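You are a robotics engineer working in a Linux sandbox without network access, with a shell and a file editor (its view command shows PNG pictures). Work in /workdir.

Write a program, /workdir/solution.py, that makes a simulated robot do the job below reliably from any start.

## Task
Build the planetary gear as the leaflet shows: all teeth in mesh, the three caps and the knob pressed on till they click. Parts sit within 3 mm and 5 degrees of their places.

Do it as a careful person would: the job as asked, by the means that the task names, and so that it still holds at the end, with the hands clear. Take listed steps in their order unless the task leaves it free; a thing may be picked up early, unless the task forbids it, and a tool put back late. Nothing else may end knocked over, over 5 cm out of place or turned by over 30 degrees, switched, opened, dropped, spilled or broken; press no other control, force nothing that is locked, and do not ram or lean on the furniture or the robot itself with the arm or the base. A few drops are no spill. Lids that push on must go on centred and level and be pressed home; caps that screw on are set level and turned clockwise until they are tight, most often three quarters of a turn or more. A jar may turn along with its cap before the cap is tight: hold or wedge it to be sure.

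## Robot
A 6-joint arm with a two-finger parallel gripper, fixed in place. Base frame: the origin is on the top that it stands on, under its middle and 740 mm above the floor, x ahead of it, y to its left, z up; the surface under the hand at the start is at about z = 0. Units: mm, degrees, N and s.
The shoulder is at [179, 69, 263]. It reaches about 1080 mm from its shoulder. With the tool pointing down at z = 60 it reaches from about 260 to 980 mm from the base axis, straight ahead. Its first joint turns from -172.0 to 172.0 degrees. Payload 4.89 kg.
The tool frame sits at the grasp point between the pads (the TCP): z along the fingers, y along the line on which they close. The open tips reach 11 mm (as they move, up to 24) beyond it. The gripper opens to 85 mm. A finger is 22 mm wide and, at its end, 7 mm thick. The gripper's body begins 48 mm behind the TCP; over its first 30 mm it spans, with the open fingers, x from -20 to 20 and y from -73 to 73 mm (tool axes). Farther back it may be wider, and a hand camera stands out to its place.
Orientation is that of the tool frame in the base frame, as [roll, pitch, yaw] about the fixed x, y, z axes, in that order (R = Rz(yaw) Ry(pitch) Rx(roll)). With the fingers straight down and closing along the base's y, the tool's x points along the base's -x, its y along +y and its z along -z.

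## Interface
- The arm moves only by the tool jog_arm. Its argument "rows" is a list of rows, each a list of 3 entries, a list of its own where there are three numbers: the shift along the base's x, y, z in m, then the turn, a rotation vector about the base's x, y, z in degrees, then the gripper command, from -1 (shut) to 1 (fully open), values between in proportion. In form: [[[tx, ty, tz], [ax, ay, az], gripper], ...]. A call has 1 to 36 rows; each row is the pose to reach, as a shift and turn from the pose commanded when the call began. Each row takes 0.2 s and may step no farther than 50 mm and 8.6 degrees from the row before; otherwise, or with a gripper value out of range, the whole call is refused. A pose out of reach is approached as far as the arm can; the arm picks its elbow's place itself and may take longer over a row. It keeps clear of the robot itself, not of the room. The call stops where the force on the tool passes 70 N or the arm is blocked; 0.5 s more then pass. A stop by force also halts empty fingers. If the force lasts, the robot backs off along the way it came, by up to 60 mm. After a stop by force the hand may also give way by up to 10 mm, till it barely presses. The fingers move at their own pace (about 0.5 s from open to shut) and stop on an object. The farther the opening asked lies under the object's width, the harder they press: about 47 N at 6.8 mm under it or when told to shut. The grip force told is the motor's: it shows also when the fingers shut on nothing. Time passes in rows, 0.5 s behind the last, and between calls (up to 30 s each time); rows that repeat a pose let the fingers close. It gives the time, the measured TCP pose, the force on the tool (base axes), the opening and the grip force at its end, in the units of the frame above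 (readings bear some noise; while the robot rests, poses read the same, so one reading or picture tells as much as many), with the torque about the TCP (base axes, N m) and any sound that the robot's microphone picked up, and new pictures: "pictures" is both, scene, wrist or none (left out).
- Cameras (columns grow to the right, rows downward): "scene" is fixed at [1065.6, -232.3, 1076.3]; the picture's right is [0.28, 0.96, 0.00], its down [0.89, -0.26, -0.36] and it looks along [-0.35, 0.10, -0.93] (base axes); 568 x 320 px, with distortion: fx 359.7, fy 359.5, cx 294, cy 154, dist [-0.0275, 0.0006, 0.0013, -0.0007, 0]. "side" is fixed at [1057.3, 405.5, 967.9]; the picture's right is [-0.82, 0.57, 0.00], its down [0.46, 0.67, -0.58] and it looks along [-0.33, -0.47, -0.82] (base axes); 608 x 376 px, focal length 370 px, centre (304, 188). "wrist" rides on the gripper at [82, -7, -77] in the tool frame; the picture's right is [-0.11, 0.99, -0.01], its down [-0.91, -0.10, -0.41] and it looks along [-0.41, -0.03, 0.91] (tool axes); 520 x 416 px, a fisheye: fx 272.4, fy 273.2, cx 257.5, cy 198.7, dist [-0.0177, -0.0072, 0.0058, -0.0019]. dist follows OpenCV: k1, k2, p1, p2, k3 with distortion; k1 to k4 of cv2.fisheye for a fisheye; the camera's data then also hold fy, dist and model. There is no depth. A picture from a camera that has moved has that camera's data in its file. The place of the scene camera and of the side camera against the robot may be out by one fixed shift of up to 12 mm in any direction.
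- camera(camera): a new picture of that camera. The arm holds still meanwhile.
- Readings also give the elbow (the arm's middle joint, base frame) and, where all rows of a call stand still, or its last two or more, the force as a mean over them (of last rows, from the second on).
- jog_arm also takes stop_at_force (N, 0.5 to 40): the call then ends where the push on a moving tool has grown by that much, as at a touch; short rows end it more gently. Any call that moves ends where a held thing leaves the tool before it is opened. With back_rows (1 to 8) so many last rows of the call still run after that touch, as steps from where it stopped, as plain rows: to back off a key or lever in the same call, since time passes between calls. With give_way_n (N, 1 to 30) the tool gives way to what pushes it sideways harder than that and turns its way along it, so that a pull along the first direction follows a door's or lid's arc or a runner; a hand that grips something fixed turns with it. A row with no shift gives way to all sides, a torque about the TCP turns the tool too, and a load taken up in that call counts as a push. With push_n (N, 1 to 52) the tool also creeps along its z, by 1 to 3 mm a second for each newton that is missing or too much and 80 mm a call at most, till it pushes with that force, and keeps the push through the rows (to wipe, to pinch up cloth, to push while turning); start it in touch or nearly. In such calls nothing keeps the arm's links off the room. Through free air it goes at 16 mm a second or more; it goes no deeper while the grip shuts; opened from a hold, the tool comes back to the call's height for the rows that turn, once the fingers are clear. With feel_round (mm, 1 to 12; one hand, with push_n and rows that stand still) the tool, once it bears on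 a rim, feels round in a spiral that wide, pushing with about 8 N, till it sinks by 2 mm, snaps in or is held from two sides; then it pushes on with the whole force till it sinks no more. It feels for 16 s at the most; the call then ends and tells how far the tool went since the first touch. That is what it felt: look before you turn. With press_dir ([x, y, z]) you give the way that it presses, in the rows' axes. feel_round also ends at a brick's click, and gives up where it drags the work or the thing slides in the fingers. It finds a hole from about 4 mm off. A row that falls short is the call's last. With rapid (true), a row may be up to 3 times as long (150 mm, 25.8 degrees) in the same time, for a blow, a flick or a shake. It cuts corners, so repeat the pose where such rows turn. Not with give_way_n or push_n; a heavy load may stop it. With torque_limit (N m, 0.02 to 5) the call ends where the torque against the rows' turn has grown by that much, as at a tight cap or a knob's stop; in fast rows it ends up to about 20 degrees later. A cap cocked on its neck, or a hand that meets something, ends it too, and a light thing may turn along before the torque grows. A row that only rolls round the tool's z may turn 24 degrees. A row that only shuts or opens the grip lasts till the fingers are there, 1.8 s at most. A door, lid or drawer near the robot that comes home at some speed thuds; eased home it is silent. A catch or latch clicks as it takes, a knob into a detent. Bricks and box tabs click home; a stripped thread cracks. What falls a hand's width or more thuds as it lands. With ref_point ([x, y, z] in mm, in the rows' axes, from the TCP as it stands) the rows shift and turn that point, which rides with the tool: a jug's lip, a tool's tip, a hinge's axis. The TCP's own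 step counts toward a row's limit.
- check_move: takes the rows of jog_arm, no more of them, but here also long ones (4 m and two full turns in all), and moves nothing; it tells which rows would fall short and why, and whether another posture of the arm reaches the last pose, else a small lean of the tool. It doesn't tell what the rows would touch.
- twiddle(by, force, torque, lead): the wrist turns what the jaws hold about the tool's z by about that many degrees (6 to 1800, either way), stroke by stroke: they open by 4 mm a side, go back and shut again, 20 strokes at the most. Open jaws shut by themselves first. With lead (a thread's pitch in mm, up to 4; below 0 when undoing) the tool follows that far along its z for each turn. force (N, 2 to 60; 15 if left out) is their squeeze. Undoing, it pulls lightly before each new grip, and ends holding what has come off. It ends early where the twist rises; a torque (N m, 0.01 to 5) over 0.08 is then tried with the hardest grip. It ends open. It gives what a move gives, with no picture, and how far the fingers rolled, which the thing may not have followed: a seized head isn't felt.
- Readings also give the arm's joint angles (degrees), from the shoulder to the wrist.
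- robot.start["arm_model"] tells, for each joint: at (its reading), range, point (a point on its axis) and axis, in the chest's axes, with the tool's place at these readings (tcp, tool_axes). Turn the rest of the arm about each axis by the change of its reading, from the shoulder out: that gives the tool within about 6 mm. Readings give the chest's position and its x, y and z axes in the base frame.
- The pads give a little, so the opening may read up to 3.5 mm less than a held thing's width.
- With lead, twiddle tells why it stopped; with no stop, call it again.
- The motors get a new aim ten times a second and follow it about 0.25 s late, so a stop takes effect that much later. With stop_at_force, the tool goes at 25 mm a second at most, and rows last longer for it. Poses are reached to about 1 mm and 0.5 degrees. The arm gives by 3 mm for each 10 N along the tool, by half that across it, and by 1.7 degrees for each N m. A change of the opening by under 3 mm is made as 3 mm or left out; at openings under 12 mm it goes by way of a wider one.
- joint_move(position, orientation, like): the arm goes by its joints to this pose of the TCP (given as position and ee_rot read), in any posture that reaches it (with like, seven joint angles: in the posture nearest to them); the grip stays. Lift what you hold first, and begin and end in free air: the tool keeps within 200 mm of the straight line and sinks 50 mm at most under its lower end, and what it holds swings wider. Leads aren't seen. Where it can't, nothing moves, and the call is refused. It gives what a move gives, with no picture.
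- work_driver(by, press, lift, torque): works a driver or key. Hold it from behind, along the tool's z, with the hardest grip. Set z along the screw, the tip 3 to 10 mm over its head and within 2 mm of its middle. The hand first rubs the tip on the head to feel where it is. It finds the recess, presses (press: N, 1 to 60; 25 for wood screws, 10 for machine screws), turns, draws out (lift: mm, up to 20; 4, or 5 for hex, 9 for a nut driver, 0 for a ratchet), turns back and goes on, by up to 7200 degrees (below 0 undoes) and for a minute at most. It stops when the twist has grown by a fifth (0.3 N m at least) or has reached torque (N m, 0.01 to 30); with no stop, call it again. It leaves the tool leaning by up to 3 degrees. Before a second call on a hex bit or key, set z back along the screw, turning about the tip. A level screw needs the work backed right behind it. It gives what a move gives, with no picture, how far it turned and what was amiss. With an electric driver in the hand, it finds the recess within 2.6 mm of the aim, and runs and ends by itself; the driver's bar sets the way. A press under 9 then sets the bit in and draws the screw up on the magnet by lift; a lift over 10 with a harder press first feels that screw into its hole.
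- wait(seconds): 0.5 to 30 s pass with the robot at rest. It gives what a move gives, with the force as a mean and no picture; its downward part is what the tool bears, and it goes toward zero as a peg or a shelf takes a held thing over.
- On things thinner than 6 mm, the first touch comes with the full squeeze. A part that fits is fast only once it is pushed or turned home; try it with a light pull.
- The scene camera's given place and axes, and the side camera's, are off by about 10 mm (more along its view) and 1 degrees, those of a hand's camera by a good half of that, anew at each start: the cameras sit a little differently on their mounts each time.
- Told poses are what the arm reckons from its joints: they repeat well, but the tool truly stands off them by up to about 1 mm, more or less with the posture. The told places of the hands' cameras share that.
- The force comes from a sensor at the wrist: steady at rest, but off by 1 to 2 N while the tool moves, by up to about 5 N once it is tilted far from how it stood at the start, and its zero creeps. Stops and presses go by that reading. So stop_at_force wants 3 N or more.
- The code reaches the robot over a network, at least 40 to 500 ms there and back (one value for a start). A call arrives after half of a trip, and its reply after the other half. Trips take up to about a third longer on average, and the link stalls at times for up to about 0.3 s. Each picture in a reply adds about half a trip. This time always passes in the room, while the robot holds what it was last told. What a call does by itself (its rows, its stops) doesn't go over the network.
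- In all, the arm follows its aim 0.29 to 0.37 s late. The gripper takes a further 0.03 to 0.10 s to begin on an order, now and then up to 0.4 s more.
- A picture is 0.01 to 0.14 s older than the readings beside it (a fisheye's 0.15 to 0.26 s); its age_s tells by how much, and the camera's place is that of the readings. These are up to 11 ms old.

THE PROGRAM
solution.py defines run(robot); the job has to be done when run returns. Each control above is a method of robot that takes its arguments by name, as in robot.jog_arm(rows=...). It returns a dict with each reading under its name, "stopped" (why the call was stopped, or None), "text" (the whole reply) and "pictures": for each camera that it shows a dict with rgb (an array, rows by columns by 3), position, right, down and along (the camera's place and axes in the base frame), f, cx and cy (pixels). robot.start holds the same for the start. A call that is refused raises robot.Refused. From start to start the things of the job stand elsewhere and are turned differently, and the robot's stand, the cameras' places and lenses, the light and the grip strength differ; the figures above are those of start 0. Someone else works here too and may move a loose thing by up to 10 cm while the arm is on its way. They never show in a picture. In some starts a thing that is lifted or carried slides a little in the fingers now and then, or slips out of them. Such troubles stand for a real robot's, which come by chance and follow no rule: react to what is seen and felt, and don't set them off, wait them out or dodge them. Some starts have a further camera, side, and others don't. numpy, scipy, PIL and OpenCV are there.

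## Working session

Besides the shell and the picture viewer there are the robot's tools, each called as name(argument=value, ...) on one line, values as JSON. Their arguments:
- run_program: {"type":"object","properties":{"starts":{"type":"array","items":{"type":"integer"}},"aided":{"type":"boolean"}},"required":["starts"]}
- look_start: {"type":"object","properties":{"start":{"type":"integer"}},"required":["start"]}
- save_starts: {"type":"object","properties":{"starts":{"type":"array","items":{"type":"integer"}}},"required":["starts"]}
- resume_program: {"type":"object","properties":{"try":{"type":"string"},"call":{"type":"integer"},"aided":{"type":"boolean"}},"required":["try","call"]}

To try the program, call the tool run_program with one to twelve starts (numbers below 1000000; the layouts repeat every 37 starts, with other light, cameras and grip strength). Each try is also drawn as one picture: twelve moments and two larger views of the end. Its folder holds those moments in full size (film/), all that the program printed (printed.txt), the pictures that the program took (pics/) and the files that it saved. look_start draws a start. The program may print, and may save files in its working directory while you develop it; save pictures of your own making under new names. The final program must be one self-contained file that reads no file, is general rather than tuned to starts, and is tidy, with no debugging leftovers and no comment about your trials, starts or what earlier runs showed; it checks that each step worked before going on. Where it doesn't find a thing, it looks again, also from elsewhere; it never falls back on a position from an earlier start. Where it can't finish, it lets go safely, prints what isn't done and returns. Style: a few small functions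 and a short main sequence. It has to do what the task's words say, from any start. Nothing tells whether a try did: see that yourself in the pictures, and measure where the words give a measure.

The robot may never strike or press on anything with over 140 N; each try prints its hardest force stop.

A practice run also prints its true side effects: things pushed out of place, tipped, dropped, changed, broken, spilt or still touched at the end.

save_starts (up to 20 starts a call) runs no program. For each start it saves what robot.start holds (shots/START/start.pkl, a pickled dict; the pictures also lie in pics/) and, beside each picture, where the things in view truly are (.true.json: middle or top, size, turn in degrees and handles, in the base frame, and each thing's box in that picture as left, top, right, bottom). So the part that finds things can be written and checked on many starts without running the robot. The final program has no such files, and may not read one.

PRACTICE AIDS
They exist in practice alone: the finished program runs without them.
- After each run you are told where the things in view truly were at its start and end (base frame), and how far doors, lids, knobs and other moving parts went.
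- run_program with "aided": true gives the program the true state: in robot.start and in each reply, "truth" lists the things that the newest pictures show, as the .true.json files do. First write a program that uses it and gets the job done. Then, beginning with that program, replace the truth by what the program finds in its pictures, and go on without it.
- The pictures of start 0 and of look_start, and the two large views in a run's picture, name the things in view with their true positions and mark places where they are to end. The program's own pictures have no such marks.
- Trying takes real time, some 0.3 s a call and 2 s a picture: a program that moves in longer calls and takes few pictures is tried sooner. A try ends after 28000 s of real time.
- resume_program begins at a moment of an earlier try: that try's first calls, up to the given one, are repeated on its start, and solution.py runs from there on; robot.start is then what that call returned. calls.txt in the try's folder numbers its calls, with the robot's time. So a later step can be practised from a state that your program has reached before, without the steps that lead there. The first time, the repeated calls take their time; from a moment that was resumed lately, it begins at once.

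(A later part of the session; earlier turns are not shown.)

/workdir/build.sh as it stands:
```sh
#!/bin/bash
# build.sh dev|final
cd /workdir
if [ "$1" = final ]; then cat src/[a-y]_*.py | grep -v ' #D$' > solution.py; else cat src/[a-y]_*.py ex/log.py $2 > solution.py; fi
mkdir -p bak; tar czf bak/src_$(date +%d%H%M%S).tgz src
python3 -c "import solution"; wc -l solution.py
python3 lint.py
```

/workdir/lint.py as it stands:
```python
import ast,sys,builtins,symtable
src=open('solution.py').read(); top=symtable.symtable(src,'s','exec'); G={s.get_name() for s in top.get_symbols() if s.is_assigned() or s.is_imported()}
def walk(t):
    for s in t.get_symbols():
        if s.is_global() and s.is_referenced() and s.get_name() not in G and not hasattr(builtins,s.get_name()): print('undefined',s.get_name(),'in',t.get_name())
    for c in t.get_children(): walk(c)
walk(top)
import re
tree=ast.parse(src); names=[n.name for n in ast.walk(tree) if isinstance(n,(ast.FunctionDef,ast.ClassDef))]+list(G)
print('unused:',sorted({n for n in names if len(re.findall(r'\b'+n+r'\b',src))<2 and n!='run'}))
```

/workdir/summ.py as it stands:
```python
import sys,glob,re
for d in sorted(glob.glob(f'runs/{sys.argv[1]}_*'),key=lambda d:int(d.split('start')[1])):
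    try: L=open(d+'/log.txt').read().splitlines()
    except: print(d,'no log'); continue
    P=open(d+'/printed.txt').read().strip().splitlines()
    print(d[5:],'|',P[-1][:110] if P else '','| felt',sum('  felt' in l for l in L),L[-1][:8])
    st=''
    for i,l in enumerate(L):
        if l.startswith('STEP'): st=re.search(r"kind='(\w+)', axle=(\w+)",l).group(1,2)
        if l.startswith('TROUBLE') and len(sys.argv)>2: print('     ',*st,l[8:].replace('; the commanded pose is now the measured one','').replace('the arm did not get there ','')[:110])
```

```bash
cd /workdir && grep -B9 -A8 'TROUBLE' runs/025_start44/log.txt | grep -v loose | cut -c1-170; T=$(grep TROUBLE runs/025_start44/log.txt | awk '{print $(NF-1)}'); grep -B4 -A3 " t $T " runs/025_start44/moves.txt | cut -c1-200; echo; grep -B7 -A8 'TROUBLE' runs/025_start43/log.txt | grep -v loose | cut -c1-170; T=$(grep TROUBLE runs/025_start43/log.txt | awk '{print $(NF-1)}'); grep -B5 -A1 " t $T " runs/025_start43/moves.txt | cut -c1-200; python3 summ.py 025
```

```text
  chosen 0 27 23 [-83.25 461.73  12.54   0.2    0.31 140.82] 0
  hold 13 [ 0.22 -0.25  0.64 -0.03 -0.09  0.21] 0.43 17.3 34.9 TRUE-EST [-1.01  0.89  1.08] yaw -75.0 tilt 0
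  plate seen [-0.85  0.18 -0.05] [-83.11 460.95  64.66   0.42  -0.04 140.79]
  down [ 0.33 -0.85  1.21 -0.08  0.27  0.16] [-0.2 -0.6 -1. ] 17.3 False stopped in row 21: the force on the tool changed by as much 
  seated 14 [-0.12  0.72  0.  ] 0.39 TRUE-EST [-0.67 -0.15  0.92] yaw -75.0 tilt 0
STEP Step(kind='planet', axle=0, height=0, entry=48) 111.2
  examine 15 (30.95,-607.66,-7.45) yaw 11.6 tilt 0.0 0.42
  chosen 58 119 25 [-109.64  428.18  -19.29   12.85    9.61  143.8 ] 0
TROUBLE the arm found no clear way 115.4 None
  seated 17 [-1.58  0.05  0.  ] 0.07 TRUE-EST [-157.88   10.96  -11.08] yaw -37.0 tilt 0
STEP Step(kind='planet', axle=0, height=0, entry=48) 131.8
  examine 18 (29.65,-608.21,-7.45) yaw 11.6 tilt 0.0 0.43
  any way 21 (30.11,-608.00,-7.34) yaw 179.8 tilt 0.1 0.35 TRUE-EST [-0.1   0.   -0.16] yaw -37.0 tilt 0
  chosen 56 118 25 [-108.14  511.66   18.66   -5.41    6.     47.82] 1
54 t 107.3 [259.7, -542.6, 84.1] [-179.6, -0.3, -43.7] F [-0.7, 0.1, 0.0] gap 25.2 0.0   
56 t 109.2 [193.0, -569.4, 103.5] [-179.8, 0.1, -45.0] F [0.0, 0.0, -0.2] gap 25.2 0.1   
57 t 111.2 [192.9, -569.6, 103.5] [-179.9, 0.1, -45.0] F [-0.3, -0.1, 0.1] gap 85.3 0.0   PIC14
59 t 113.9 [15.9, -539.9, 97.6] [179.9, 0.0, -75.0] F [-0.2, -0.1, 0.3] gap 85.3 0.0   
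60 t 115.4 [16.4, -540.0, 97.6] [179.9, 0.0, -74.9] F [0.0, -0.1, 0.2] gap 85.3 0.0   PIC15
62 t 119.3 [16.4, -540.0, 97.6] [179.9, 0.0, -74.9] F [-0.1, 0.0, 0.0] gap 85.3 0.0   
63 t 120.4 [16.7, -540.3, 99.3] [179.9, 0.0, -74.9] F [-0.3, 0.0, -0.1] gap 85.3 0.0   
75 t 125.7 [60.4, -583.9, 286.3] [179.9, 9.8, -44.7] F [-0.9, -0.4, 0.2] gap 85.3 0.2   

STEP Step(kind='planet', axle=240, height=0, entry=48) 240.9
  examine 25 (89.28,156.65,-6.04) yaw 16.2 tilt 0.0 0.38
  chosen 63 118 28 [ 56.39 174.14  26.37 -27.98 -16.2  -27.7 ] 0
  part planet 25 26 (89.15,157.57,-4.61) yaw 15.9 tilt 0.0 0.33 0.26 TRUE-EST [-0.15 -0.57 -1.39] yaw -128.0 tilt 0
  still 0.31
  gripped 12.0 21.5 0.1
TROUBLE the fingers did not get hold of the part 261.2 None
  seated 28 [-1.04 -0.69  0.  ] 0.04 TRUE-EST [60.45 43.75  0.68] yaw -53.0 tilt 0
STEP Step(kind='planet', axle=240, height=0, entry=48) 277.1
  examine 29 (95.97,218.61,-6.04) yaw 16.2 tilt 0.0 0.41
  any way 32 (96.12,218.94,-5.21) yaw 16.4 tilt 0.6 0.36 TRUE-EST [-0.08 -0.08 -0.79] yaw -128.0 tilt 0
  chosen 57 104 28 [ 62.72 201.92  29.27 -19.9  -14.78 144.94] 1
110 t 250.8 [88.9, 165.3, 59.2] [179.8, -31.9, -92.0] F [1.9, 0.6, 1.5] gap 45.3 0.1   
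111 t 252.6 [88.9, 165.2, 59.2] [179.9, -32.0, -92.0] F [2.1, 0.2, 1.4] gap 45.3 0.1   PIC26
112 t 255.1 [90.1, 165.1, 59.6] [179.9, -32.0, -92.0] F [2.0, 0.5, 0.7] gap 27.3 0.1   
113 t 257.3 [90.2, 165.3, 38.7] [179.9, -32.0, -92.0] F [1.3, 0.0, 1.4] gap 27.3 0.0   
114 t 259.3 [90.1, 165.3, 38.6] [179.9, -32.0, -92.0] F [1.6, 0.1, 0.9] gap 12.0 0.1   
115 t 261.2 [90.1, 165.3, 38.6] [179.9, -32.0, -92.0] F [1.2, -0.1, 1.1] gap 27.3 0.1   
116 t 263.4 [90.1, 165.3, 38.6] [179.9, -32.0, -92.0] F [1.2, 0.0, 1.1] gap 35.1 0.0   
025_start43 | The planetary gear is built. | felt 2 cpu 66.4
025_start44 | The planetary gear is built. | felt 4 cpu 101.
025_start45 | The planetary gear is built. | felt 1 cpu 42.2
025_start46 | The planetary gear is built. | felt 5 cpu 70.2
025_start50 | The planetary gear is built. | felt 5 cpu 44.7
025_start52 | The planetary gear is built. | felt 3 cpu 43.8
025_start55 | The planetary gear is built. | felt 5 cpu 46.2
025_start62 | The planetary gear is built. | felt 6 cpu 46.0
025_start71 | The planetary gear is built. | felt 3 cpu 60.1
025_start72 | The planetary gear is built. | felt 2 cpu 43.1
025_start75 | The planetary gear is built. | felt 1 cpu 88.3
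025_start76 | The planetary gear is built. | felt 3 cpu 44.1
```

```bash
cd /workdir && ./build.sh final && wc -l solution.py && grep -n -i -E "truth|REC\b|KEEP|#D|log\(|open\(|pickle|start [0-9]|trial|earlier|debug" solution.py | head -30
```

```text
1431 solution.py
unused: []
1431 solution.py
76:    return vectors / np.maximum(norm(vectors, axis=-1, keepdims=True), 1e-9)
366:        def misfit(trial):
368:                view.remount(frame(trial[6:9], trial[9:12]))
369:            return np.concatenate([v.misfit(nudged(plate, trial), p, (1 + trial[12] / 100) / grown)
495:    """What the arm has to keep clear of: fixtures by name, and the loose parts."""
552:        light = np.log(rgb.mean(2) + 5)
553:        tint = cv2.blur(np.log((rgb.max(2) + 5) / (rgb.min(2) + 5)), (11, 11))
648:    before, after, near = np.log(old.max(2) + 20), np.log(new.max(2) + 20), np.ones((5, 5))
685:        least, step = descend(lambda trial: sum(cost(nudged(start, trial) @ middle) for cost in costs),
739:    """Moves the tool through poses and keeps the latest readings."""
```

```bash
cd /workdir && sed -n 1,420p solution.py
```

```text
"""Builds the planetary gear: ring, planets, sun, carrier, caps and knob.

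Lengths are in mm and angles in degrees; poses are 4 x 4 matrices in the base frame.
"""
from collections import namedtuple
from contextlib import contextmanager, suppress
from functools import cache, partial
from itertools import product

import cv2
import numpy as np
from numpy.linalg import inv, norm
from scipy.optimize import minimize
from scipy.spatial.transform import Rotation


class Trouble(Exception):
    """A step did not work out."""


# ---------------------------------------------------------------- geometry

def frame(position=(0, 0, 0), turn=(0, 0, 0)):
    """The pose with this position and rotation vector."""
    pose = np.eye(4)
    pose[:3, :3] = cv2.Rodrigues(np.radians(turn))[0]
    pose[:3, 3] = position
    return pose


def spin(angle):
    return frame(turn=(0, 0, angle))


def raised(pose, height):
    return frame((0, 0, height)) @ pose


def nudged(pose, step):
    """The pose shifted by step[:3] and turned about its own origin by step[3:6]."""
    moved = frame(turn=step[3:6]) @ pose
    moved[:3, 3] = pose[:3, 3] + step[:3]
    return moved


def step_between(start, end):
    turn = Rotation.from_matrix(end[:3, :3] @ start[:3, :3].T).as_rotvec(degrees=True)
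    return np.r_[end[:3, 3] - start[:3, 3], turn]


def apply(pose, points):
    return np.asarray(points, float) @ pose[:3, :3].T + pose[:3, 3]


def polar(radius, angle):
    return np.stack([radius * np.cos(np.radians(angle)), radius * np.sin(np.radians(angle))], -1)


def bearing(vector):
    return np.degrees(np.arctan2(vector[1], vector[0]))


def yaw_of(pose):
    return bearing(pose[:, 0])


def tilt_of(pose):
    return np.degrees(np.arccos(np.clip(pose[2, 2], -1, 1)))


def wrapped(angle, period=360):
    return (angle + period / 2) % period - period / 2


def unit(vectors):
    return vectors / np.maximum(norm(vectors, axis=-1, keepdims=True), 1e-9)


def descend(cost, start, steps):
    """The nearest minimum of a cost and its values, found from first steps of these sizes."""
    simplex = start + np.vstack([np.zeros(len(steps)), np.diag(steps)])
    found = minimize(cost, start, method="Nelder-Mead", options=dict(initial_simplex=simplex, xatol=1, fatol=0.002))
    return found.fun, found.x


def by_cost(options):
    """The things of (cost, thing) pairs, the cheapest first and the impossible ones left out."""
    return [thing for cost, thing in sorted(options, key=lambda option: option[0]) if cost < np.inf]


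def grid(centre, half, cell):
    marks = np.arange(-half, half + cell / 2, cell)
    return np.stack(np.meshgrid(marks, marks), -1) + centre


def at_height(points, z):
    points = np.asarray(points, float)
    return np.concatenate([points, np.full(points.shape[:-1] + (1,), z)], -1)


# ---------------------------------------------------------------- the kit's shapes

AXLE_RADIUS = 40.5
AXLE_ANGLES = (0, 120, 240)
TEETH = {"ring": 42, "planet": 15, "sun": 12}


def disc(radius, centre=(0, 0)):
    return centre + polar(radius, np.linspace(0, 360, int(24 + 1.5 * radius), endpoint=False))


def star(count, flank):
    """An outline of equal teeth or arms; flank lists (radius, half width) from root to tip."""
    flank = np.array(flank, float)
    one = at_height(np.vstack([flank * (1, -1), flank[::-1]]), 0)
    return np.vstack([apply(spin(360 * k / count), one)[:, :2] for k in range(count)])


def along_outline(outline, spacing):
    """Points spread along a closed outline, and its direction at each."""
    sides = np.roll(outline, -1, 0) - outline
    ends = np.cumsum(norm(sides, axis=1))
    marks = np.arange(spacing / 2, ends[-1], spacing)
    side = np.searchsorted(ends, marks)
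    ways = unit(sides[side])
    return outline[side] + sides[side] - ways * (ends[side] - marks)[:, None], ways


class Shape:
    """A stack of upright prisms (outline, bottom, top) with holes that go right through.

    Its bulk is also given as lumps: boxes (turn, low corner, high corner) grown sideways by a radius.
    """
    CELL = 0.25

    def __init__(self, scale, period, prisms, holes=(), spacing=1.0, lumps=None):
        self.period, self.spacing = period, spacing
        lumps = lumps or [(0, (0, 0, a), (0, 0, b), norm(o, axis=1).max()) for o, a, b in prisms]
        self.lumps = [(spin(turn), *(np.multiply(size, scale) for size in sizes)) for turn, *sizes in lumps]
        self.prisms = [(o * scale, a * scale, b * scale) for o, a, b in [*prisms, *holes]]
        self.radius = max(norm(o, axis=1).max() for o, _, _ in self.prisms)
        self.height = max(top for _, _, top in self.prisms)
        size = 2 * int(self.radius / self.CELL) + 9
        self.low, self.high = np.full((size, size), 1e3), np.full((size, size), -1e3)
        rims = []
        for k, (outline, bottom, top) in enumerate(self.prisms):
            inside = cv2.fillPoly(np.zeros((size, size), np.uint8), [self.cells(outline)], 1) > 0
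            self.low[inside] = np.minimum(self.low[inside], bottom)
            self.high[inside] = np.maximum(self.high[inside], top) if k < len(prisms) else -1e3
            points, ways = along_outline(outline, spacing)
            rims += [np.c_[at_height(points, z), at_height(ways, 0)]
                     for z in ((bottom, top) if top - bottom > 4 else (top,))]
        self.high = cv2.erode(self.high, np.ones((3, 3)))
        self.rims = np.vstack(rims)
        self.some_rims = self.rims[::len(self.rims) // 80, :3]

    def cells(self, points):
        size = len(self.low)
        return np.clip(np.round(points[..., :2] / self.CELL) + size // 2, 0, size - 1).astype(np.int32)

    def edges(self, eye):
        """Points on the edges that show from an eye in the shape's frame, and their directions."""
        edges = [self.rims]
        for outline, bottom, top in self.prisms:
            sides, sight = np.roll(outline, -1, 0) - outline, eye[:2] - outline
            facing = sides[:, 0] * sight[:, 1] > sides[:, 1] * sight[:, 0]
            corners = outline[(facing != np.roll(facing, 1)) & (norm(sight, axis=1) > 0.3 * abs(eye[2]))]
            edges += [np.c_[corners, np.tile((z, 0, 0, 1), (len(corners), 1))]
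                      for z in np.arange(bottom + 2, top - 1.5, 1.5 * self.spacing)]
        points, ways = np.hsplit(np.vstack(edges), 2)
        rays = points[:, None] + unit(eye - points)[:, None] * np.geomspace(0.8, 90, 36)[:, None]
        column, row = np.moveaxis(self.cells(rays), -1, 0)
        hidden = ((rays[..., 2] > self.low[row, column]) & (rays[..., 2] < self.high[row, column])).any(1)
        return points[~hidden], ways[~hidden]


def kit_shapes(scale):
    """The parts with their origins under their middles; the plate's is on its top."""
    axles = [polar(AXLE_RADIUS, angle) for angle in AXLE_ANGLES]
    arm = [(7.6, 12.9), (10, 11.2), (12, 9)] + [(AXLE_RADIUS, 0) + polar(9, a) for a in range(90, 0, -20)]
    return {
        "plate": Shape(scale, 90, [(polar(95 * 2 ** 0.5, np.arange(45, 360, 90)), -10.3, -1)], spacing=3),
        "axles": Shape(scale, 120, [(disc(5, c), 0, 27) for c in axles] + [(disc(3, c), 28, 47.5) for c in axles]),
        "ring": Shape(scale, 360 / 42, [(disc(78), 0, 14)], [(star(42, [(66.7, 2.9), (60.3, 0.9)]), 0, 12.5)],
                      spacing=1.7, lumps=[(turn, (69, -18, 0), (69, 18, 14), 9) for turn in range(0, 360, 30)]),
        "planet": Shape(scale, 24, [(star(15, [(18.6, 2.2), (22, 2.0), (25.1, 0.7)]), 0, 11.5),
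                                    (disc(18.75), 11.5, 14), (disc(10), 14, 26)], [(disc(5.4), 0, 26)]),
        "sun": Shape(scale, 30, [(star(12, [(14.1, 2.0), (17.5, 2.0), (20.6, 0.7)]), 0, 11.5),
                                 (disc(14.25), 11.5, 14), (disc(7), 14, 57), (disc(4.5), 58, 67.3)]),
        "carrier": Shape(scale, 120, [(star(3, arm), 0, 10)],
                         [(disc(7.5), 0, 10)] + [(disc(3.5, c), 0, 10) for c in axles],
                         spacing=1.3, lumps=[(turn, (0, 0, 0), (AXLE_RADIUS, 0, 10), 9) for turn in AXLE_ANGLES]),
        "cap": Shape(scale, 0, [(disc(8), 0, 15)], spacing=0.6),
        "knob": Shape(scale, 0, [(disc(4.8), 0, 0), (disc(12), 0, 10), (disc(22.6), 10, 23)]),
    }


# ---------------------------------------------------------------- measuring in pictures

def tip_reach(gap):
    """How far the fingertips stand beyond the TCP; they swing on 57 mm links."""
    return np.sqrt(57.2 ** 2 - (gap / 2 - 5.6) ** 2) - 33


def sample(image, pixels):
    pixels = pixels.astype(np.float32)
    return cv2.remap(image, pixels[..., 0], pixels[..., 1], cv2.INTER_LINEAR)


class View:
    """A picture with its camera; a wrist view also knows the tool's pose and the fingers."""

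    def __init__(self, picture, tool=None, gap=None, mount_error=np.eye(4)):
        self.lens, self.tool, self.gap = picture, tool, gap
        self.told = frame(picture["position"])
        self.told[:3, :3] = Rotation.from_matrix(np.c_[picture["right"], picture["down"], picture["along"]]).as_matrix()
        self.rgb = cv2.GaussianBlur(np.asarray(picture["rgb"], np.float32), (0, 0), 0.6)
        self.slopes = [cv2.Scharr(self.rgb, -1, 1 - k, k, scale=1 / 32) for k in (0, 1)]
        self.pose = self.told
        self.clear = np.zeros(self.rgb.shape[:2], np.float32)
        self.clear[3:-3, 3:-3] = 1
        if tool is not None:
            self.remount(mount_error)
            self.mask_hand()

    def remount(self, mount_error):
        self.pose = self.tool @ mount_error @ inv(self.tool) @ self.told

    def mask_hand(self):
        """Marks the fingers, the palm and the fisheye's black corners as showing nothing."""
        half, tip = self.gap / 2, tip_reach(self.gap)
        boxes = [((-11.5, 11.5), (half, half + 8), (tip + 0.5, tip - 20)),
                 ((-11.5, 11.5), (half, half + 16), (tip - 20, tip - 42)),
                 ((-20, 20), (half - 2, half + 32), (tip - 42, tip - 70)),
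                 ((-30, 30), (0, 75), (-48, -70))]
        for (xs, ys, zs), side in product(boxes, (1, -1)):
            corners = self.pixels(apply(self.tool, np.array(list(product(xs, ys, zs))) * (1, side, 1)))
            hull = cv2.convexHull(np.round(corners).astype(np.int32))
            cv2.fillPoly(self.clear, [hull], 0)
            cv2.polylines(self.clear, [hull], True, 0, 5)
        rows, columns = np.indices(self.clear.shape)
        self.clear[np.hypot(rows - rows.mean(), columns - columns.mean()) > 0.53 * columns.max()] = 0

    def pixels(self, points):
        x, y, z = np.moveaxis(apply(inv(self.pose), points), -1, 0)
        k = self.lens.get("dist", np.zeros(5))
        if self.lens.get("model") == "fisheye":
            off = np.maximum(np.hypot(x, y), 1e-9)
            angle = np.arctan2(off, z)
            gain = angle * np.polyval([k[3], k[2], k[1], k[0], 1], np.minimum(angle, 1.4) ** 2) / off
            u, v = x * gain, y * gain
        else:
            x, y = np.clip([x, y] / np.maximum(z, 1), -1.3, 1.3)
            r2 = x * x + y * y
            gain = np.polyval([k[4], k[1], k[0], 1], r2) + 2 * k[2] * y + 2 * k[3] * x
            u, v = x * gain + k[3] * r2, y * gain + k[2] * r2
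        return np.stack([self.lens["f"] * u + self.lens["cx"],
                         self.lens.get("fy", self.lens["f"]) * v + self.lens["cy"]], -1)

    def colours(self, points):
        """The colours at a grid of points, and whether each point is in plain view."""
        pixels = self.pixels(points)
        return sample(self.rgb, pixels), sample(self.clear, pixels) > 0.99

    def light(self, pose, radius):
        """The mean brightness on a circle round the pose's z axis."""
        return self.colours(apply(pose, at_height(disc(radius), 0))[None])[0].mean() + 1

    def outline(self, shape, pose):
        """The shape's edge points in view, their pixels and the edges' normals there."""
        points, ways = shape.edges(apply(inv(pose), self.pose[:3, 3]))
        pixels = self.pixels(apply(pose, points))
        normals = unit(self.pixels(apply(pose, points + 0.1 * ways)) - pixels)[:, ::-1] * (1, -1)
        shown = sample(self.clear, pixels[None])[0] > 0.99
        shown[0] |= not shown.any()
        return points[shown], pixels[shown], normals[shown]

    def contrast(self, pixels, normals):
        """The colour slope across each edge, for a row of pixels per edge point."""
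        return norm(sum(sample(self.slopes[k], pixels) * normals[:, k, None, None] for k in (0, 1)), axis=-1)

    def edge_match(self, pixels, normals):
        """Near 1 on an edge that runs the expected way, near 0 on plain or random ground."""
        across = self.contrast(pixels, normals)
        along = self.contrast(pixels, normals[:, ::-1] * (1, -1))
        return (across - along) / (across + along + 5)

    def shifted_match(self, shape, pose, shifts):
        """The mean edge match along the shape's outline for each level shift of the pose."""
        points, pixels, normals = self.outline(shape, pose)
        some = np.unique(np.linspace(0, len(points) - 1, min(250, 10 ** 6 // len(shifts))).astype(int))
        flow = np.stack([self.pixels(apply(pose, points[some]) + way) - pixels[some] for way in np.eye(3)[:2]], 1)
        return self.edge_match(pixels[some, None] + shifts @ flow, normals[some]).sum(0) / max(len(some), 25)

    def nearest_edges(self, shape, pose, reach):
        """Pairs the shape's edge points with the picture's edges up to reach pixels away."""
        points, pixels, normals = self.outline(shape, pose)
        steps = np.arange(-reach - 1, reach + 1.5)
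        slope = self.contrast(pixels[:, None] + normals[:, None] * steps[:, None], normals)
        before, here, after = slope[:, :-2], slope[:, 1:-1], slope[:, 2:]
        merit = here * ((here >= before) & (here > after) & (here > 2.5)) * np.exp(-(steps[1:-1] / reach) ** 2)
        best = np.arange(len(points)), merit.argmax(1)
        offset = steps[1:-1][best[1]] + 0.5 * ((after - before) / np.maximum(2 * here - before - after, 1e-3))[best]
        found = pixels + normals * np.clip(offset, -reach - 1, reach + 1)[:, None]
        weight = np.maximum(self.edge_match(found[:, None], normals)[:, 0], 0) * (merit[best] > 0)
        return points, found, normals, weight

    def misfit(self, pose, pairs, scale=1):
        points, found, normals, _ = pairs
        return ((self.pixels(apply(pose, points * scale)) - found) * normals).sum(1)

    def agreement(self, shape, pose):
        """How much of the shape's outline lies on edges of the picture, from 0 to 1."""
        pairs = self.nearest_edges(shape, pose, 2)
        return (pairs[3] * np.exp(-(self.misfit(pose, pairs) / 1.2) ** 2)).sum() / max(len(pairs[3]), 25)


def agreement(views, shape, pose):
    return np.mean([view.agreement(shape, pose) for view in views])


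def search(views, shape, poses, radius, spacing=1.0):
    """The best match among these poses, each shifted over the bench by up to radius."""
    shifts = grid(0, radius, spacing).reshape(-1, 2)
    matches = ((sum(view.shifted_match(shape, pose, shifts) for view in views), pose) for pose in poses)
    return by_cost((-match.max(), frame(at_height(shifts[match.argmax()], 0)) @ pose) for match, pose in matches)[0]


def solve(misfit, weight, values, slack):
    """Robust least squares; slack tells how far from zero each value is expected to lie."""
    weight = weight * 400 / max(weight.sum(), 50)
    for _ in range(4):
        errors = misfit(values)
        slopes = np.stack([(misfit(values + 1e-3 * way) - errors) * 1e3 for way in np.eye(len(values))], 1)
        trust = weight / (1 + (errors / max(0.4, 1.5 * np.median(np.abs(errors)))) ** 2)
        stiffness = 1 / np.maximum(slack, 1e-4) ** 2
        values = values - np.linalg.solve(slopes.T * trust @ slopes + np.diag(stiffness),
                                          slopes.T @ (trust * errors) + stiffness * values)
    return values


def refine(views, shape, pose, slack, reaches=(3, 2, 2)):
    """Moves the pose, within slack (x, y, z and three turns), onto the pictures' edges."""
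    step = np.zeros(6)
    for reach in reaches:
        pairs = [view.nearest_edges(shape, nudged(pose, step), reach) for view in views]

        def misfit(values):
            return np.concatenate([v.misfit(nudged(pose, values), p) for v, p in zip(views, pairs)])
        step = solve(misfit, np.concatenate([p[3] for p in pairs]), step, np.array(slack))
    return nudged(pose, step)


def calibrate(views, plate, scale):
    """Fits the plate's pose, the kit's scale and the wrist camera's mount to several views."""
    values = np.zeros(13)
    slack = np.array([20, 20, 20, 0.02, 0.02, 10, 5, 5, 5, 0.7, 0.7, 0.7, 10])
    shape = kit_shapes(scale)["plate"]
    seen = [refine([view], shape, search([view], shape, [plate], 30, 1.5), (9, 9, 9, 1, 1, 2), (9, 6, 4, 2))
            for view in views]
    for reach in (3, 4, 2, 2):
        grown = 1 + values[12] / 100
        shape = kit_shapes(scale * grown)["plate"]
        pairs = [view.nearest_edges(shape, pose, reach) for view, pose in zip(views, seen)]

        def misfit(trial):
            for view in views:
                view.remount(frame(trial[6:9], trial[9:12]))
            return np.concatenate([v.misfit(nudged(plate, trial), p, (1 + trial[12] / 100) / grown)
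                                   for v, p in zip(views, pairs)])
        values = solve(misfit, np.concatenate([p[3] for p in pairs]), values, slack)
        misfit(values)
        seen = [nudged(plate, values)] * len(views)
    return seen[0], scale * (1 + values[12] / 100), frame(values[6:9], values[9:12])


def alike(shape, pose):
    """The poses in which the part is just the same as in this one."""
    return [pose @ spin(angle) for angle in np.arange(0, 359, shape.period or 15)]


def turns_of(shape, pose, spacing=1.3):
    """The pose turned through one period of the shape, in steps of spacing at its rim."""
    count = int(np.radians(shape.period) * shape.radius / spacing) + 1
    return [pose @ spin(shape.period * k / count) for k in range(count)]


# ---------------------------------------------------------------- the arm's reach and room

SHOULDER = np.array([60.0, 0.0, 263.0])
UPPER_ARM, FOREARM, WRIST_ASIDE, WRIST_LINK, HAND = 425.0, 392.0, 134.0, 100.0, 242.0
DOWN = frame(turn=(0, 180, 0))


def to_posture(tool):
    """Swing, the wrist's reach and rise in the arm's plane, and the hand's pitch, cant and roll."""
    x, z = tool[:3, 0], tool[:3, 2]
    wrist = tool[:3, 3] - HAND * z - SHOULDER
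    swing = bearing(wrist) - np.degrees(np.arcsin(min(WRIST_ASIDE / norm(wrist[:2]), 1)))
    ahead, aside = spin(swing)[:3, :2].T
    link = unit(np.cross(z, aside))
    root = wrist - WRIST_LINK * link
    return np.array([swing, root @ ahead, root[2], bearing((link @ ahead, link[2])),
                     np.degrees(np.arcsin(z @ aside)), bearing((-link @ x, np.cross(-link, x) @ z))])


def wrist_frame(posture):
    swing, reach, rise, pitch = posture[:4]
    return frame(SHOULDER, (0, 0, swing)) @ frame((reach, WRIST_ASIDE, rise), (0, -pitch, 0))


def from_posture(posture):
    return (wrist_frame(posture) @ frame((WRIST_LINK, 0, 0), (posture[4], 0, 0)) @ DOWN
            @ frame((0, 0, HAND), (0, 0, posture[5])))


def in_reach(posture):
    swing, reach, rise, _, cant, roll = posture
    return reach > 150 and np.hypot(reach, rise) < 809 and max(abs(swing), abs(roll)) < 169 and abs(cant) < 60
```

```bash
cd /workdir && sed -n 420,860p solution.py
```

```text
@cache
def hand_balls(gap):
    """The fingers, palm, camera and flange as balls (x, y, z, radius) in the tool frame."""
    half, tip = gap / 2, tip_reach(gap)
    side = [(x, half + 3.5, tip - 3.5, 3.5) for x in (-8, 0, 8)]
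    side += [(x, half + r, tip - back, r) for x in (-6, 6) for back, r in ((13, 5), (27, 7))]
    side += [(0, half + 16, tip - 48, 16), (0, 35 + 0.22 * gap, -48, 20), (0, 22, -68, 22)]
    middle = [(84, 0, -88, 30), (55, 0, -115, 30), (-8, 0, -105, 46), (-6, 0, -145, 58), (0, 0, -195, 66)]
    return np.vstack([side, np.multiply(side, (1, -1, 1, 1)), middle])


def moved_balls(pose, balls):
    return np.c_[apply(pose, balls[:, :3]), balls[:, 3]]


def arm_balls(posture):
    """The upper arm, elbow, forearm and wrist as balls in the base frame."""
    swing, reach, rise = posture[:3]
    span = np.hypot(reach, rise)
    bend = np.arccos(np.clip((UPPER_ARM ** 2 + span ** 2 - FOREARM ** 2) / (2 * UPPER_ARM * span), -1, 1))
    x, z = polar(UPPER_ARM, bearing((reach, rise)) + np.degrees(bend))
    links = np.vstack([np.linspace((x / 3, 138, z / 3, 40), (x, 138, z, 40), 14),
                       (x, 195, z, 83), np.linspace((x, 162, z, 59), (x, 20, z, 59), 5),
                       np.linspace((x, 7, z, 44), (reach, 7, rise, 40), 14)])
    wrist = np.array([(0, -WRIST_ASIDE, 0, 63), (0, -65, 0, 50), (0, 0, 0, 63), (WRIST_LINK, 0, 0, 70)])
    return np.vstack([moved_balls(frame(SHOULDER, (0, 0, swing)), links), moved_balls(wrist_frame(posture), wrist)])


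def block(pose, low, high, rounding=0):
    """An obstacle: the box between two corners in a frame, grown sideways by rounding."""
    middle = np.add(low, high) / 2
    return np.r_[inv(pose @ frame(middle))[:3].ravel(), high - middle, rounding]


def post(pose, radius, top):
    return block(pose, (0, 0, 0), (0, 0, top), radius)


def floor(level):
    return post(frame((0, 0, level - 600)), 3000, 600)


def distances(blocks, balls):
    """How far each ball is from each obstacle; below zero where they overlap."""
    blocks = np.array(blocks)
    local = blocks[:, :12].reshape(-1, 3, 4) @ np.c_[balls[:, :3], np.ones(len(balls))].T
    x, y, z = np.moveaxis(np.abs(local) - blocks[:, 12:15, None], 1, 0)

    def beyond(a, b):
        return np.hypot(np.maximum(a, 0), np.maximum(b, 0)) + np.minimum(np.maximum(a, b), 0)
    return beyond(beyond(x, y) - blocks[:, 15:], z) - balls[:, 3]


def sweep(start, end):
    """Tool poses from one posture to the other, in steps that fit a row."""
    count = 1
    while True:
        poses = [from_posture(posture) for posture in np.linspace(start, end, count + 1)]
        steps = np.array([step_between(a, b) for a, b in zip(poses, poses[1:])])
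        excess = max(norm(steps[:, :3], axis=1).max() / 42, norm(steps[:, 3:], axis=1).max() / 7.5)
        if excess <= 1:
            return poses[1:] if excess > 1e-3 else []
        count = int(count * excess) + 1


def lifted(tool, level):
    """The tool's posture raised to a level, and drawn in if the arm is too short for that."""
    posture = to_posture(raised(tool, max(level - tool[2, 3], 0)))
    posture[1] = min(posture[1], np.sqrt(811 ** 2 - posture[2] ** 2))
    return posture


class Room:
    """What the arm has to keep clear of: fixtures by name, and the loose parts."""

    def __init__(self):
        self.fixtures = {"bench": floor(300),
                         "stand": block(frame(), (-147, -212, 0), (147, 137, 102)),
                         "column": post(frame((*SHOULDER[:2], 0)), 80, 350),
                         "pole": post(frame((-90, -170, 0)), 36, 1500)}
        self.loose = []

    def gaps(self, tool, hand):
        balls = np.vstack([moved_balls(tool, hand), arm_balls(to_posture(tool))])
        return distances([*self.fixtures.values(), *self.loose], balls).min(1)

    def awkwardness(self, tool, hand):
        """A cost that grows near obstacles and joint limits, and is infinite beyond them."""
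        posture = to_posture(tool)
        gaps = self.gaps(tool, hand) if in_reach(posture) else np.array([-1])
        if gaps[:len(self.fixtures)].min() < 0:
            return np.inf
        limits = (abs(posture[5]) - 169) / 10, (np.hypot(*posture[1:3]) - 809) / 15, (150 - posture[1]) / 25
        return (30 * np.exp(-gaps / 3) + 6 * np.exp(-gaps / 25)).sum() + 8 * np.exp(limits).sum()

    def route(self, start, goal, hand):
        """The lowest way from start to goal that passes over everything, or None."""
        least = np.minimum(np.minimum(self.gaps(start, hand), self.gaps(goal, hand)) - 1.5, 14)
        for order, lift in product(range(3), (0, 25, 50, 80, 120, 170, 230, 300, 380)):
            up, over = (lifted(pose, min(start[2, 3], goal[2, 3]) + lift) for pose in (start, goal))
            corner = (up, np.r_[over[0], up[1:]], np.r_[up[0], over[1:]])[order]
            stops = [to_posture(start), up, corner, over, to_posture(goal)]
            path = [start] + [pose for a, b in zip(stops, stops[1:]) for pose in sweep(a, b)]
            halfway = (nudged(a, step_between(a, b) / 2) for a, b in zip(path, path[1:]))
            if all((self.gaps(pose, hand) >= least).all() for pose in [*path, *halfway]):
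                return path[1:] or [goal]
        return None


# ---------------------------------------------------------------- finding things roughly

LEAFLET_SLOPE, LEAFLET_LENGTH, LEAFLET_DEPTH = 60, 0.73, 0.47   # lengths as parts of its width
# Its print as blots: place across and up, half width and height, darkness.
LEAFLET_PRINT = [(0.36, 0.49, .10, .05, .8), (0.12, 0.46, .09, .06, .55), (-0.12, 0.46, .09, .055, .5),
                 (-0.36, 0.45, .09, .05, .4), (0.36, 0.08, .12, .07, .4), (0.12, 0.07, .12, .07, .45),
                 (-0.12, 0.17, .09, .05, .8), (-0.36, 0.16, .10, .09, .8), (0.18, 0.69, .33, .022, .5)]


def peaks(score, width):
    """Row and column of each local maximum, the highest first."""
    rows, columns = np.nonzero((score == cv2.dilate(score, np.ones((width, width)))) & (score > 0))
    return sorted(zip(rows, columns), key=lambda at: -score[at])


def plate_guesses(views):
    """Places of dark grey, plain patches of the plate's size on lighter ground, best first."""
    ground, cell = grid(SHOULDER[:2], 1100, 10), 10
    total = np.zeros(ground.shape[:2], np.float32)
    for view in views:
        rgb, shown = view.colours(at_height(ground, 0))
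        light = np.log(rgb.mean(2) + 5)
        tint = cv2.blur(np.log((rgb.max(2) + 5) / (rgb.min(2) + 5)), (11, 11))
        inner = cv2.blur(light, (11, 11))
        spread = np.sqrt(np.abs(cv2.blur(light ** 2, (11, 11)) - inner ** 2))
        around = [np.roll(cv2.blur(light, (3, 3)), np.round(polar(160 / cell, a)).astype(int), (0, 1))
                  for a in range(0, 360, 30)]
        score = np.minimum(np.sort(around, 0)[2] - inner, 0.5) - spread - np.maximum(tint - 0.3, 0)
        total += cv2.dilate(np.maximum(score, 0) * cv2.erode(shown.astype(np.float32), np.ones((11, 11))),
                            np.ones((3, 3)))
    distance = norm(ground - SHOULDER[:2], axis=-1)
    total = cv2.GaussianBlur(total * ((distance > 300) & (distance < 950)), (0, 0), 2)
    return [ground[at] for at in peaks(total, 21)[:3]]


def match_plate(view, guess):
    """How well a plate near the guess agrees with the picture, its pose and the kit's scale."""
    fits = []
    for scale in (0.92, 0.96, 1.0, 1.04, 1.08):
        shape = kit_shapes(scale)["plate"]
        pose = search([view], shape, turns_of(shape, frame((*guess, 7)), 6), 60, 2.5)
        pose = refine([view], shape, pose, (10, 10, 15, 0, 0, 5), (5, 3, 2))
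        fits.append((view.agreement(shape, pose) - abs(pose[2, 3] - 7) / 300, pose, scale))
    return max(fits, key=lambda fit: fit[0])


def leaflet_guesses(plate):
    """Leaflets all round the plate, each as x and y of its foot, the way it leans, and its width."""
    return [(*(plate[:2, 3] + polar(away, way) + polar(aside, way + 90)), way, 420)
            for way, away, aside in product(range(0, 360, 9), range(110, 330, 20), range(-150, 151, 25))]


def match_leaflet(views, guesses, level):
    """Improves the likeliest guesses until the leaflet's print fits the pictures."""
    across, up = np.meshgrid(np.linspace(-.49, .49, 40), np.linspace(.01, LEAFLET_LENGTH - .01, 30))
    ink = sum(dark / (1 + (((across - a) / w) ** 2 + ((up - u) / h) ** 2) ** 3) for a, u, w, h, dark in LEAFLET_PRINT)
    face = apply(frame(turn=(0, -LEAFLET_SLOPE, 0)), at_height(np.stack([up, across], -1), 0))

    def mismatch(leaflet, views=views):
        x, y, way, width = leaflet
        total = 0
        for view in views:
            rgb, shown = view.colours(apply(frame((x, y, level), (0, 0, way)), face * width))
            if shown.mean() > 0.2:
                light = rgb.mean(2)[shown]
                total += np.cov(light, ink[shown])[0, 1] / (light.std() + 1) / ink[shown].std() * shown.mean()
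        return total

    likeliest = sorted(guesses, key=lambda leaflet: mismatch(leaflet, views[:1]))[:8]
    return by_cost(descend(mismatch, guess, (12, 12, 4, 20)) for guess in likeliest)[0]


# Hue and its spread for the coloured parts.
HUES = {"ring": (217, 30), "planet": (47, 14), "knob": (26, 13), "sun": (0, 18)}
# From above, a part fills the band between the first two radii and leaves the other one free.
FOOTPRINTS = {"ring": (66, 76, 84, 96), "planet": (8, 19, 33, 42), "knob": (0, 19, 30, 40),
              "sun": (0, 14, 30, 40), "carrier": (9, 15, 40, 60), "cap": (0, 6, 17, 24)}
Sighting = namedtuple("Sighting", "kind pose match")
LIKELY = 1.05   # the match from which a sighting is taken for a real part


def likeness(rgb, shown, cell):
    """For each kind of part, how much each pixel looks like it against the grey bench."""
    grey = rgb[shown & (rgb.min(2) > 0.68 * rgb.max(2))]
    bench = np.percentile(grey, 65, axis=0) if len(grey) else np.full(3, 160)
    hue, saturation, light = cv2.split(cv2.cvtColor(np.float32((rgb + 6) / (bench + 6)), cv2.COLOR_RGB2HSV))
    vivid = np.clip((saturation - 0.17) / 0.15, 0, 1) * np.clip(light * 10 - 2, 0, 1)
    ambient = cv2.medianBlur(np.uint8(np.clip(light * 150, 1, 255)), int(77 / cell) | 1) / 150
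    maps = {kind: vivid * np.exp(-(wrapped(hue - mean) / spread) ** 2) for kind, (mean, spread) in HUES.items()}
    maps["knob"] = np.maximum(maps["knob"], maps["planet"] * (rgb[..., 0] > 250))   # glare turns orange into yellow
    maps["cap"] = (1 - vivid) * np.clip((0.85 - light / ambient) / 0.2, 0, 1)
    maps["carrier"] = (1 - vivid) * np.clip((light / np.maximum(ambient, 0.85) - 1.01) / 0.05, 0, 1)
    return maps


def band_mean(image, shown, inner, outer):
    distance = norm(grid(0, np.ceil(outer), 1), axis=-1)
    band = np.float32((distance >= inner) & (distance <= outer))
    total, count = (cv2.filter2D(np.float32(layer), -1, band) for layer in (image * shown, shown))
    return total / np.maximum(count, 0.8 * band.sum())


def blots(view, bench_z, scale):
    """Kind, place and strength of each patch that has a part's colour and about its size."""
    cell = 2.5
    ground = grid(view.pose[:2, 3], min(1.5 * view.pose[2, 3], 500), cell)
    rgb, shown = view.colours(at_height(ground, bench_z + 12))
    for kind, image in likeness(rgb, shown, cell).items():
        radii = np.array(FOOTPRINTS[kind]) * scale / cell
        score = band_mean(image, shown, *radii[:2]) - 1.2 * band_mean(image, shown, *radii[2:])
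        score = cv2.GaussianBlur(score, (0, 0), 1)
        for at in peaks(score - 0.4, int(radii[2]) * 2 + 1):
            yield kind, ground[at], score[at]


def dark_changes(old, new, shown):
    """How much each dark grey pixel of the new picture differs from all that was near it in the old one."""
    before, after, near = np.log(old.max(2) + 20), np.log(new.max(2) + 20), np.ones((5, 5))
    after -= np.median((after - before)[shown])
    dark = (after < np.percentile(after[shown], 30) + 0.35) & (np.ptp(new, axis=2) < 35)
    return dark * np.clip(np.maximum(cv2.erode(before, near) - after, after - cv2.dilate(before, near)), 0, 0.3)


def fit_upright(view, shape, pose, radius):
    """Finds a part that stands near the pose; gives its pose and how well the edges agree."""
    pixel = norm(view.pose[:3, 3] - pose[:3, 3]) / view.lens["f"]
    pose = search([view], shape, turns_of(shape, pose, 2 * pixel), radius, 1.5 * pixel)
    pose = refine([view], shape, pose, (5, 5, 0, 0, 0, 5))
    return pose, view.agreement(shape, pose)


def silhouette_cost(view, kind, shape, foot):
    """A cost of poses near the foot that is the lower, the better the shape covers just the part's colour."""
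    cell = shape.radius ** 0.5 / 3
    rgb, shown = view.colours(at_height(grid(foot[:2], 70 * cell, cell), foot[2]))
    gain = np.float32((0.4 - likeness(rgb, shown, cell)[kind]) * shown * cell ** 2 / shape.radius ** 2)
    circle = at_height(polar(0.87 if kind in TEETH else 1, np.arange(0, 360, 30)), 0)
    lumps = np.array([apply(turn, np.vstack([end + radius * circle for end in ends]))
                      for turn, *ends, radius in shape.lumps])
    eye = view.pose[:3, 3] - foot

    def cost(pose):
        rays, cover = apply(pose, lumps) - foot - eye, np.zeros(gain.shape, np.uint8)
        for lump in 70 + (eye[:2] - rays[..., :2] * eye[2] / np.minimum(rays[..., 2:], -9)) / cell:
            cv2.fillConvexPoly(cover, cv2.convexHull(np.int32(lump * 16)), 1, shift=4)
        return gain[cover > 0].sum()
    return cost


def outlined_poses(views, kind, shape, foot):
    """Poses above the foot, any way up, in which the shape covers the part's colour; the best first."""
    costs, middle = [silhouette_cost(view, kind, shape, foot) for view in views], frame((0, 0, -shape.height / 2))

    def settled(start):
        least, step = descend(lambda trial: sum(cost(nudged(start, trial) @ middle) for cost in costs),
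                              np.zeros(6), (10, 10, 15, 20, 20, 20))
        return least, nudged(start, step) @ middle
    poses = by_cost(settled(frame(foot + (0, 0, 20), (0, 0, way)) @ frame(turn=(0, tilt, 0)))
                    for way, tilt in product(range(0, 360, 30), (5, 50, 90, 130, 175)))
    return [pose for k, pose in enumerate(poses) if all(tilt_of(inv(pose) @ other) > 6 for other in poses[:k])]


def level_poses(views, shape, rough):
    """The best upright pose and the best upside-down one near a rough pose."""
    middle = apply(rough, (0, 0, shape.height / 2))
    ways_up = [turns_of(shape, frame(middle, (flip, 0, 0)) @ frame((0, 0, -shape.height / 2)))[:8] for flip in (0, 180)]
    return [search(views, shape, [raised(pose, z) for pose in poses for z in range(-15, 10, 3)], 9)
            for poses in ways_up]


def rolled_poses(views, shape, point, floors):
    """Poses of a small round part that stands or lies on one of the floors, in line with the point; the best first."""
    eye, upright = views[0].pose[:3, 3], frame((0, 0, -shape.height / 2))
    middles = eye + np.outer(floors + shape.radius - eye[2], point - eye) / (point - eye)[2]
    rests = [upright], [spin(way) @ frame(turn=(0, 90, 0)) @ upright for way in range(0, 180, 18)]
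    poses = (search(views, shape, [frame(middle + (x, y, 0)) @ way for way in ways], 6, 1.2)
             for middle, x, y, ways in product(middles, (-5, 5), (-5, 5), rests))
    return by_cost((-agreement(views, shape, pose), pose) for pose in poses)


def sharpened(views, shape, pose):
    """A rough pose moved onto the pictures' edges."""
    pose = search(views, shape, [raised(turned, z) for turned in turns_of(shape, pose)[:8] for z in (-2, 0, 2)], 3)
    return refine(views, shape, pose, (4, 4, 4, 9, 9, 9), (4, 3, 2, 2))


def likeliest(views, shape, poses, can_rest):
    """Of the poses near these rough ones, the one that explains the most edges the best."""
    def evidence(pose):
        total = sum(view.agreement(shape, pose) * len(view.outline(shape, pose)[0]) ** 0.5 for view in views)
        return total if can_rest(pose) else total / 5

    middle = frame((0, 0, shape.height / 2))
    jolts = [np.zeros(6), *np.diag((0, 0, 5, 12, 12, 0))[2:5], *np.diag((0, 0, -5, -12, -12, 0))[2:5]]
    for _ in range(3):
        best = max((sharpened(views, shape, pose) for pose in poses), key=evidence)
        poses = [nudged(best @ middle, jolt) @ inv(middle) for jolt in jolts]
    return best


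# ---------------------------------------------------------------- moving the arm

OPEN = 85.0
STIFFNESS = 2.7   # N for each mm by which the arm is held up
Option = namedtuple("Option", "cost tool gap")


class Arm:
    """Moves the tool through poses and keeps the latest readings."""

    def __init__(self, robot):
        self.robot, self.room, self.mount_error = robot, Room(), np.eye(4)
        self.held, self.load = np.eye(4), np.zeros((0, 4))   # a held part's pose and balls in the tool frame
        self.opening, self.clicked, self.misses = OPEN, False, []
        self.read(robot.start)
        self.aim = self.pose

    def read(self, reply):
        self.reply, self.gap, self.stopped = reply, reply["finger_gap"], reply["stopped"]
        self.force = np.array(reply.get("mean force", reply["force"]))
        self.clicked |= any(sound in str(reply.get("heard")) for sound in ("snap", "click"))
        self.pose = frame(reply["position"], Rotation.from_euler("xyz", reply["ee_rot"], True).as_rotvec(True))

    def rows(self, poses):
        rows, last = [], np.zeros(3)
        for pose in poses:
            shift, turn = np.split(step_between(self.aim, pose), 2)
            last = min((turn, turn - 360 * unit(turn)), key=lambda way: norm(way - last))
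            rows.append([(shift / 1000).tolist(), last.tolist(), float(2 * self.opening / OPEN - 1)])
        return rows

    def follow(self, poses, **options):
        """Runs through the poses; tells whether nothing stopped the arm."""
        size = 36 if options else 20
        for first in range(0, len(poses), size):
            part = poses[first:first + size]
            self.read(self.robot.jog_arm(rows=self.rows(part), **options))
            lag = step_between(part[-1], self.pose)
            self.aim = self.pose if self.stopped or norm(lag) > 2 else nudged(part[-1], lag / 2)
            if self.stopped:
                return False
        return True

    def line(self, goal, stride=25, **options):
        step = step_between(self.aim, goal)
        count = int(max(norm(step[:3]) / stride, norm(step[3:]) / 7)) + 1
        return self.follow([nudged(self.aim, step * k / count) for k in range(1, count + 1)], **options)

    def settle(self, goal):
        """Goes to a pose close by, as exactly as the joints' friction allows."""
        for _ in range(4):
            self.line(goal)
            if norm(step_between(self.pose, goal)[:2]) < 0.25:
                break

    def rise(self, height):
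        return self.line(from_posture(lifted(self.aim, self.aim[2, 3] + height)), 15)

    def grip(self, opening):
        self.opening = np.clip(opening, 0, OPEN)
        self.follow([self.aim] * 3)

    def holding(self):
        return self.gap > self.opening + 3 and self.reply["grip_force"] > 5

    def push(self, depth):
        """Lowers the aim by so much more; the arm's give turns that into force."""
        self.follow([raised(self.aim, -depth)])

    def relax(self):
        """Takes back the aim until the tool hardly presses."""
        if self.force[2] > 6:
            self.push(-self.force[2] / STIFFNESS)
        self.aim = self.pose

    def hand(self):
        return np.vstack([hand_balls(self.gap), self.load])

    def can_reach(self, goal, hover):
        path = self.room.route(self.pose, raised(goal, hover), self.hand())
        return path and "would fall short" not in self.robot.check_move(rows=self.rows([*path[::-4][::-1], goal]))

    def easiest(self, options, hover, failure):
        """The best option that the arm can come down to from so far above."""
        barred, roll = list(self.misses), to_posture(self.pose)[5]

        def effort(cost, tool, gap):
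            return cost + self.room.awkwardness(tool, hand_balls(gap)) + abs(to_posture(tool)[5] - roll) / 40

        for option in by_cost((effort(*option), option) for option in options):
            if len(barred) < 40 and all(norm(step_between(option.tool, other)) > 12 for other in barred):
                if self.can_reach(option.tool, hover):
                    return option
                barred.append(option.tool)
        raise Trouble(failure)

    @contextmanager
    def trying(self, tool):
        """A pose with which something goes wrong stays among the misses and is not chosen again."""
        self.misses.append(tool)
        yield
        self.misses.pop()

    def travel(self, goal):
        """Goes to a pose round or over whatever is in between."""
        path = self.room.route(self.aim, goal, self.hand())
        if path is None or not self.follow(path) or norm(step_between(self.pose, goal)) > 6:
            lost = len(self.load) and not self.holding()
            raise Trouble("the part slipped out of the fingers" if lost else "the arm found no clear way")

    def view(self):
        self.follow([self.aim] * 3, pictures="wrist")
        return View(self.reply["pictures"]["wrist"], self.pose, self.gap, self.mount_error)

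    def view_from(self, tool):
        self.travel(tool)
        self.opening = OPEN
        return self.view()

    def room_views(self):
        return [View(self.robot.camera(camera=name)["pictures"][name])
                for name in self.robot.start["pictures"] if name != "wrist"]

    def look_at(self, point, depth, ahead, way=None, slant=0):
        """Takes a picture with the point so far beyond the TCP and so far to the camera's side of it.

        As far as the room allows, the camera looks along the way given and the hand leans by the slant.
        """
        options = []
        for yaw, lean, extra in product(range(0, 360, 15), (0, -10, 10, -20, 20, -32, 32), (0, 70)):
```

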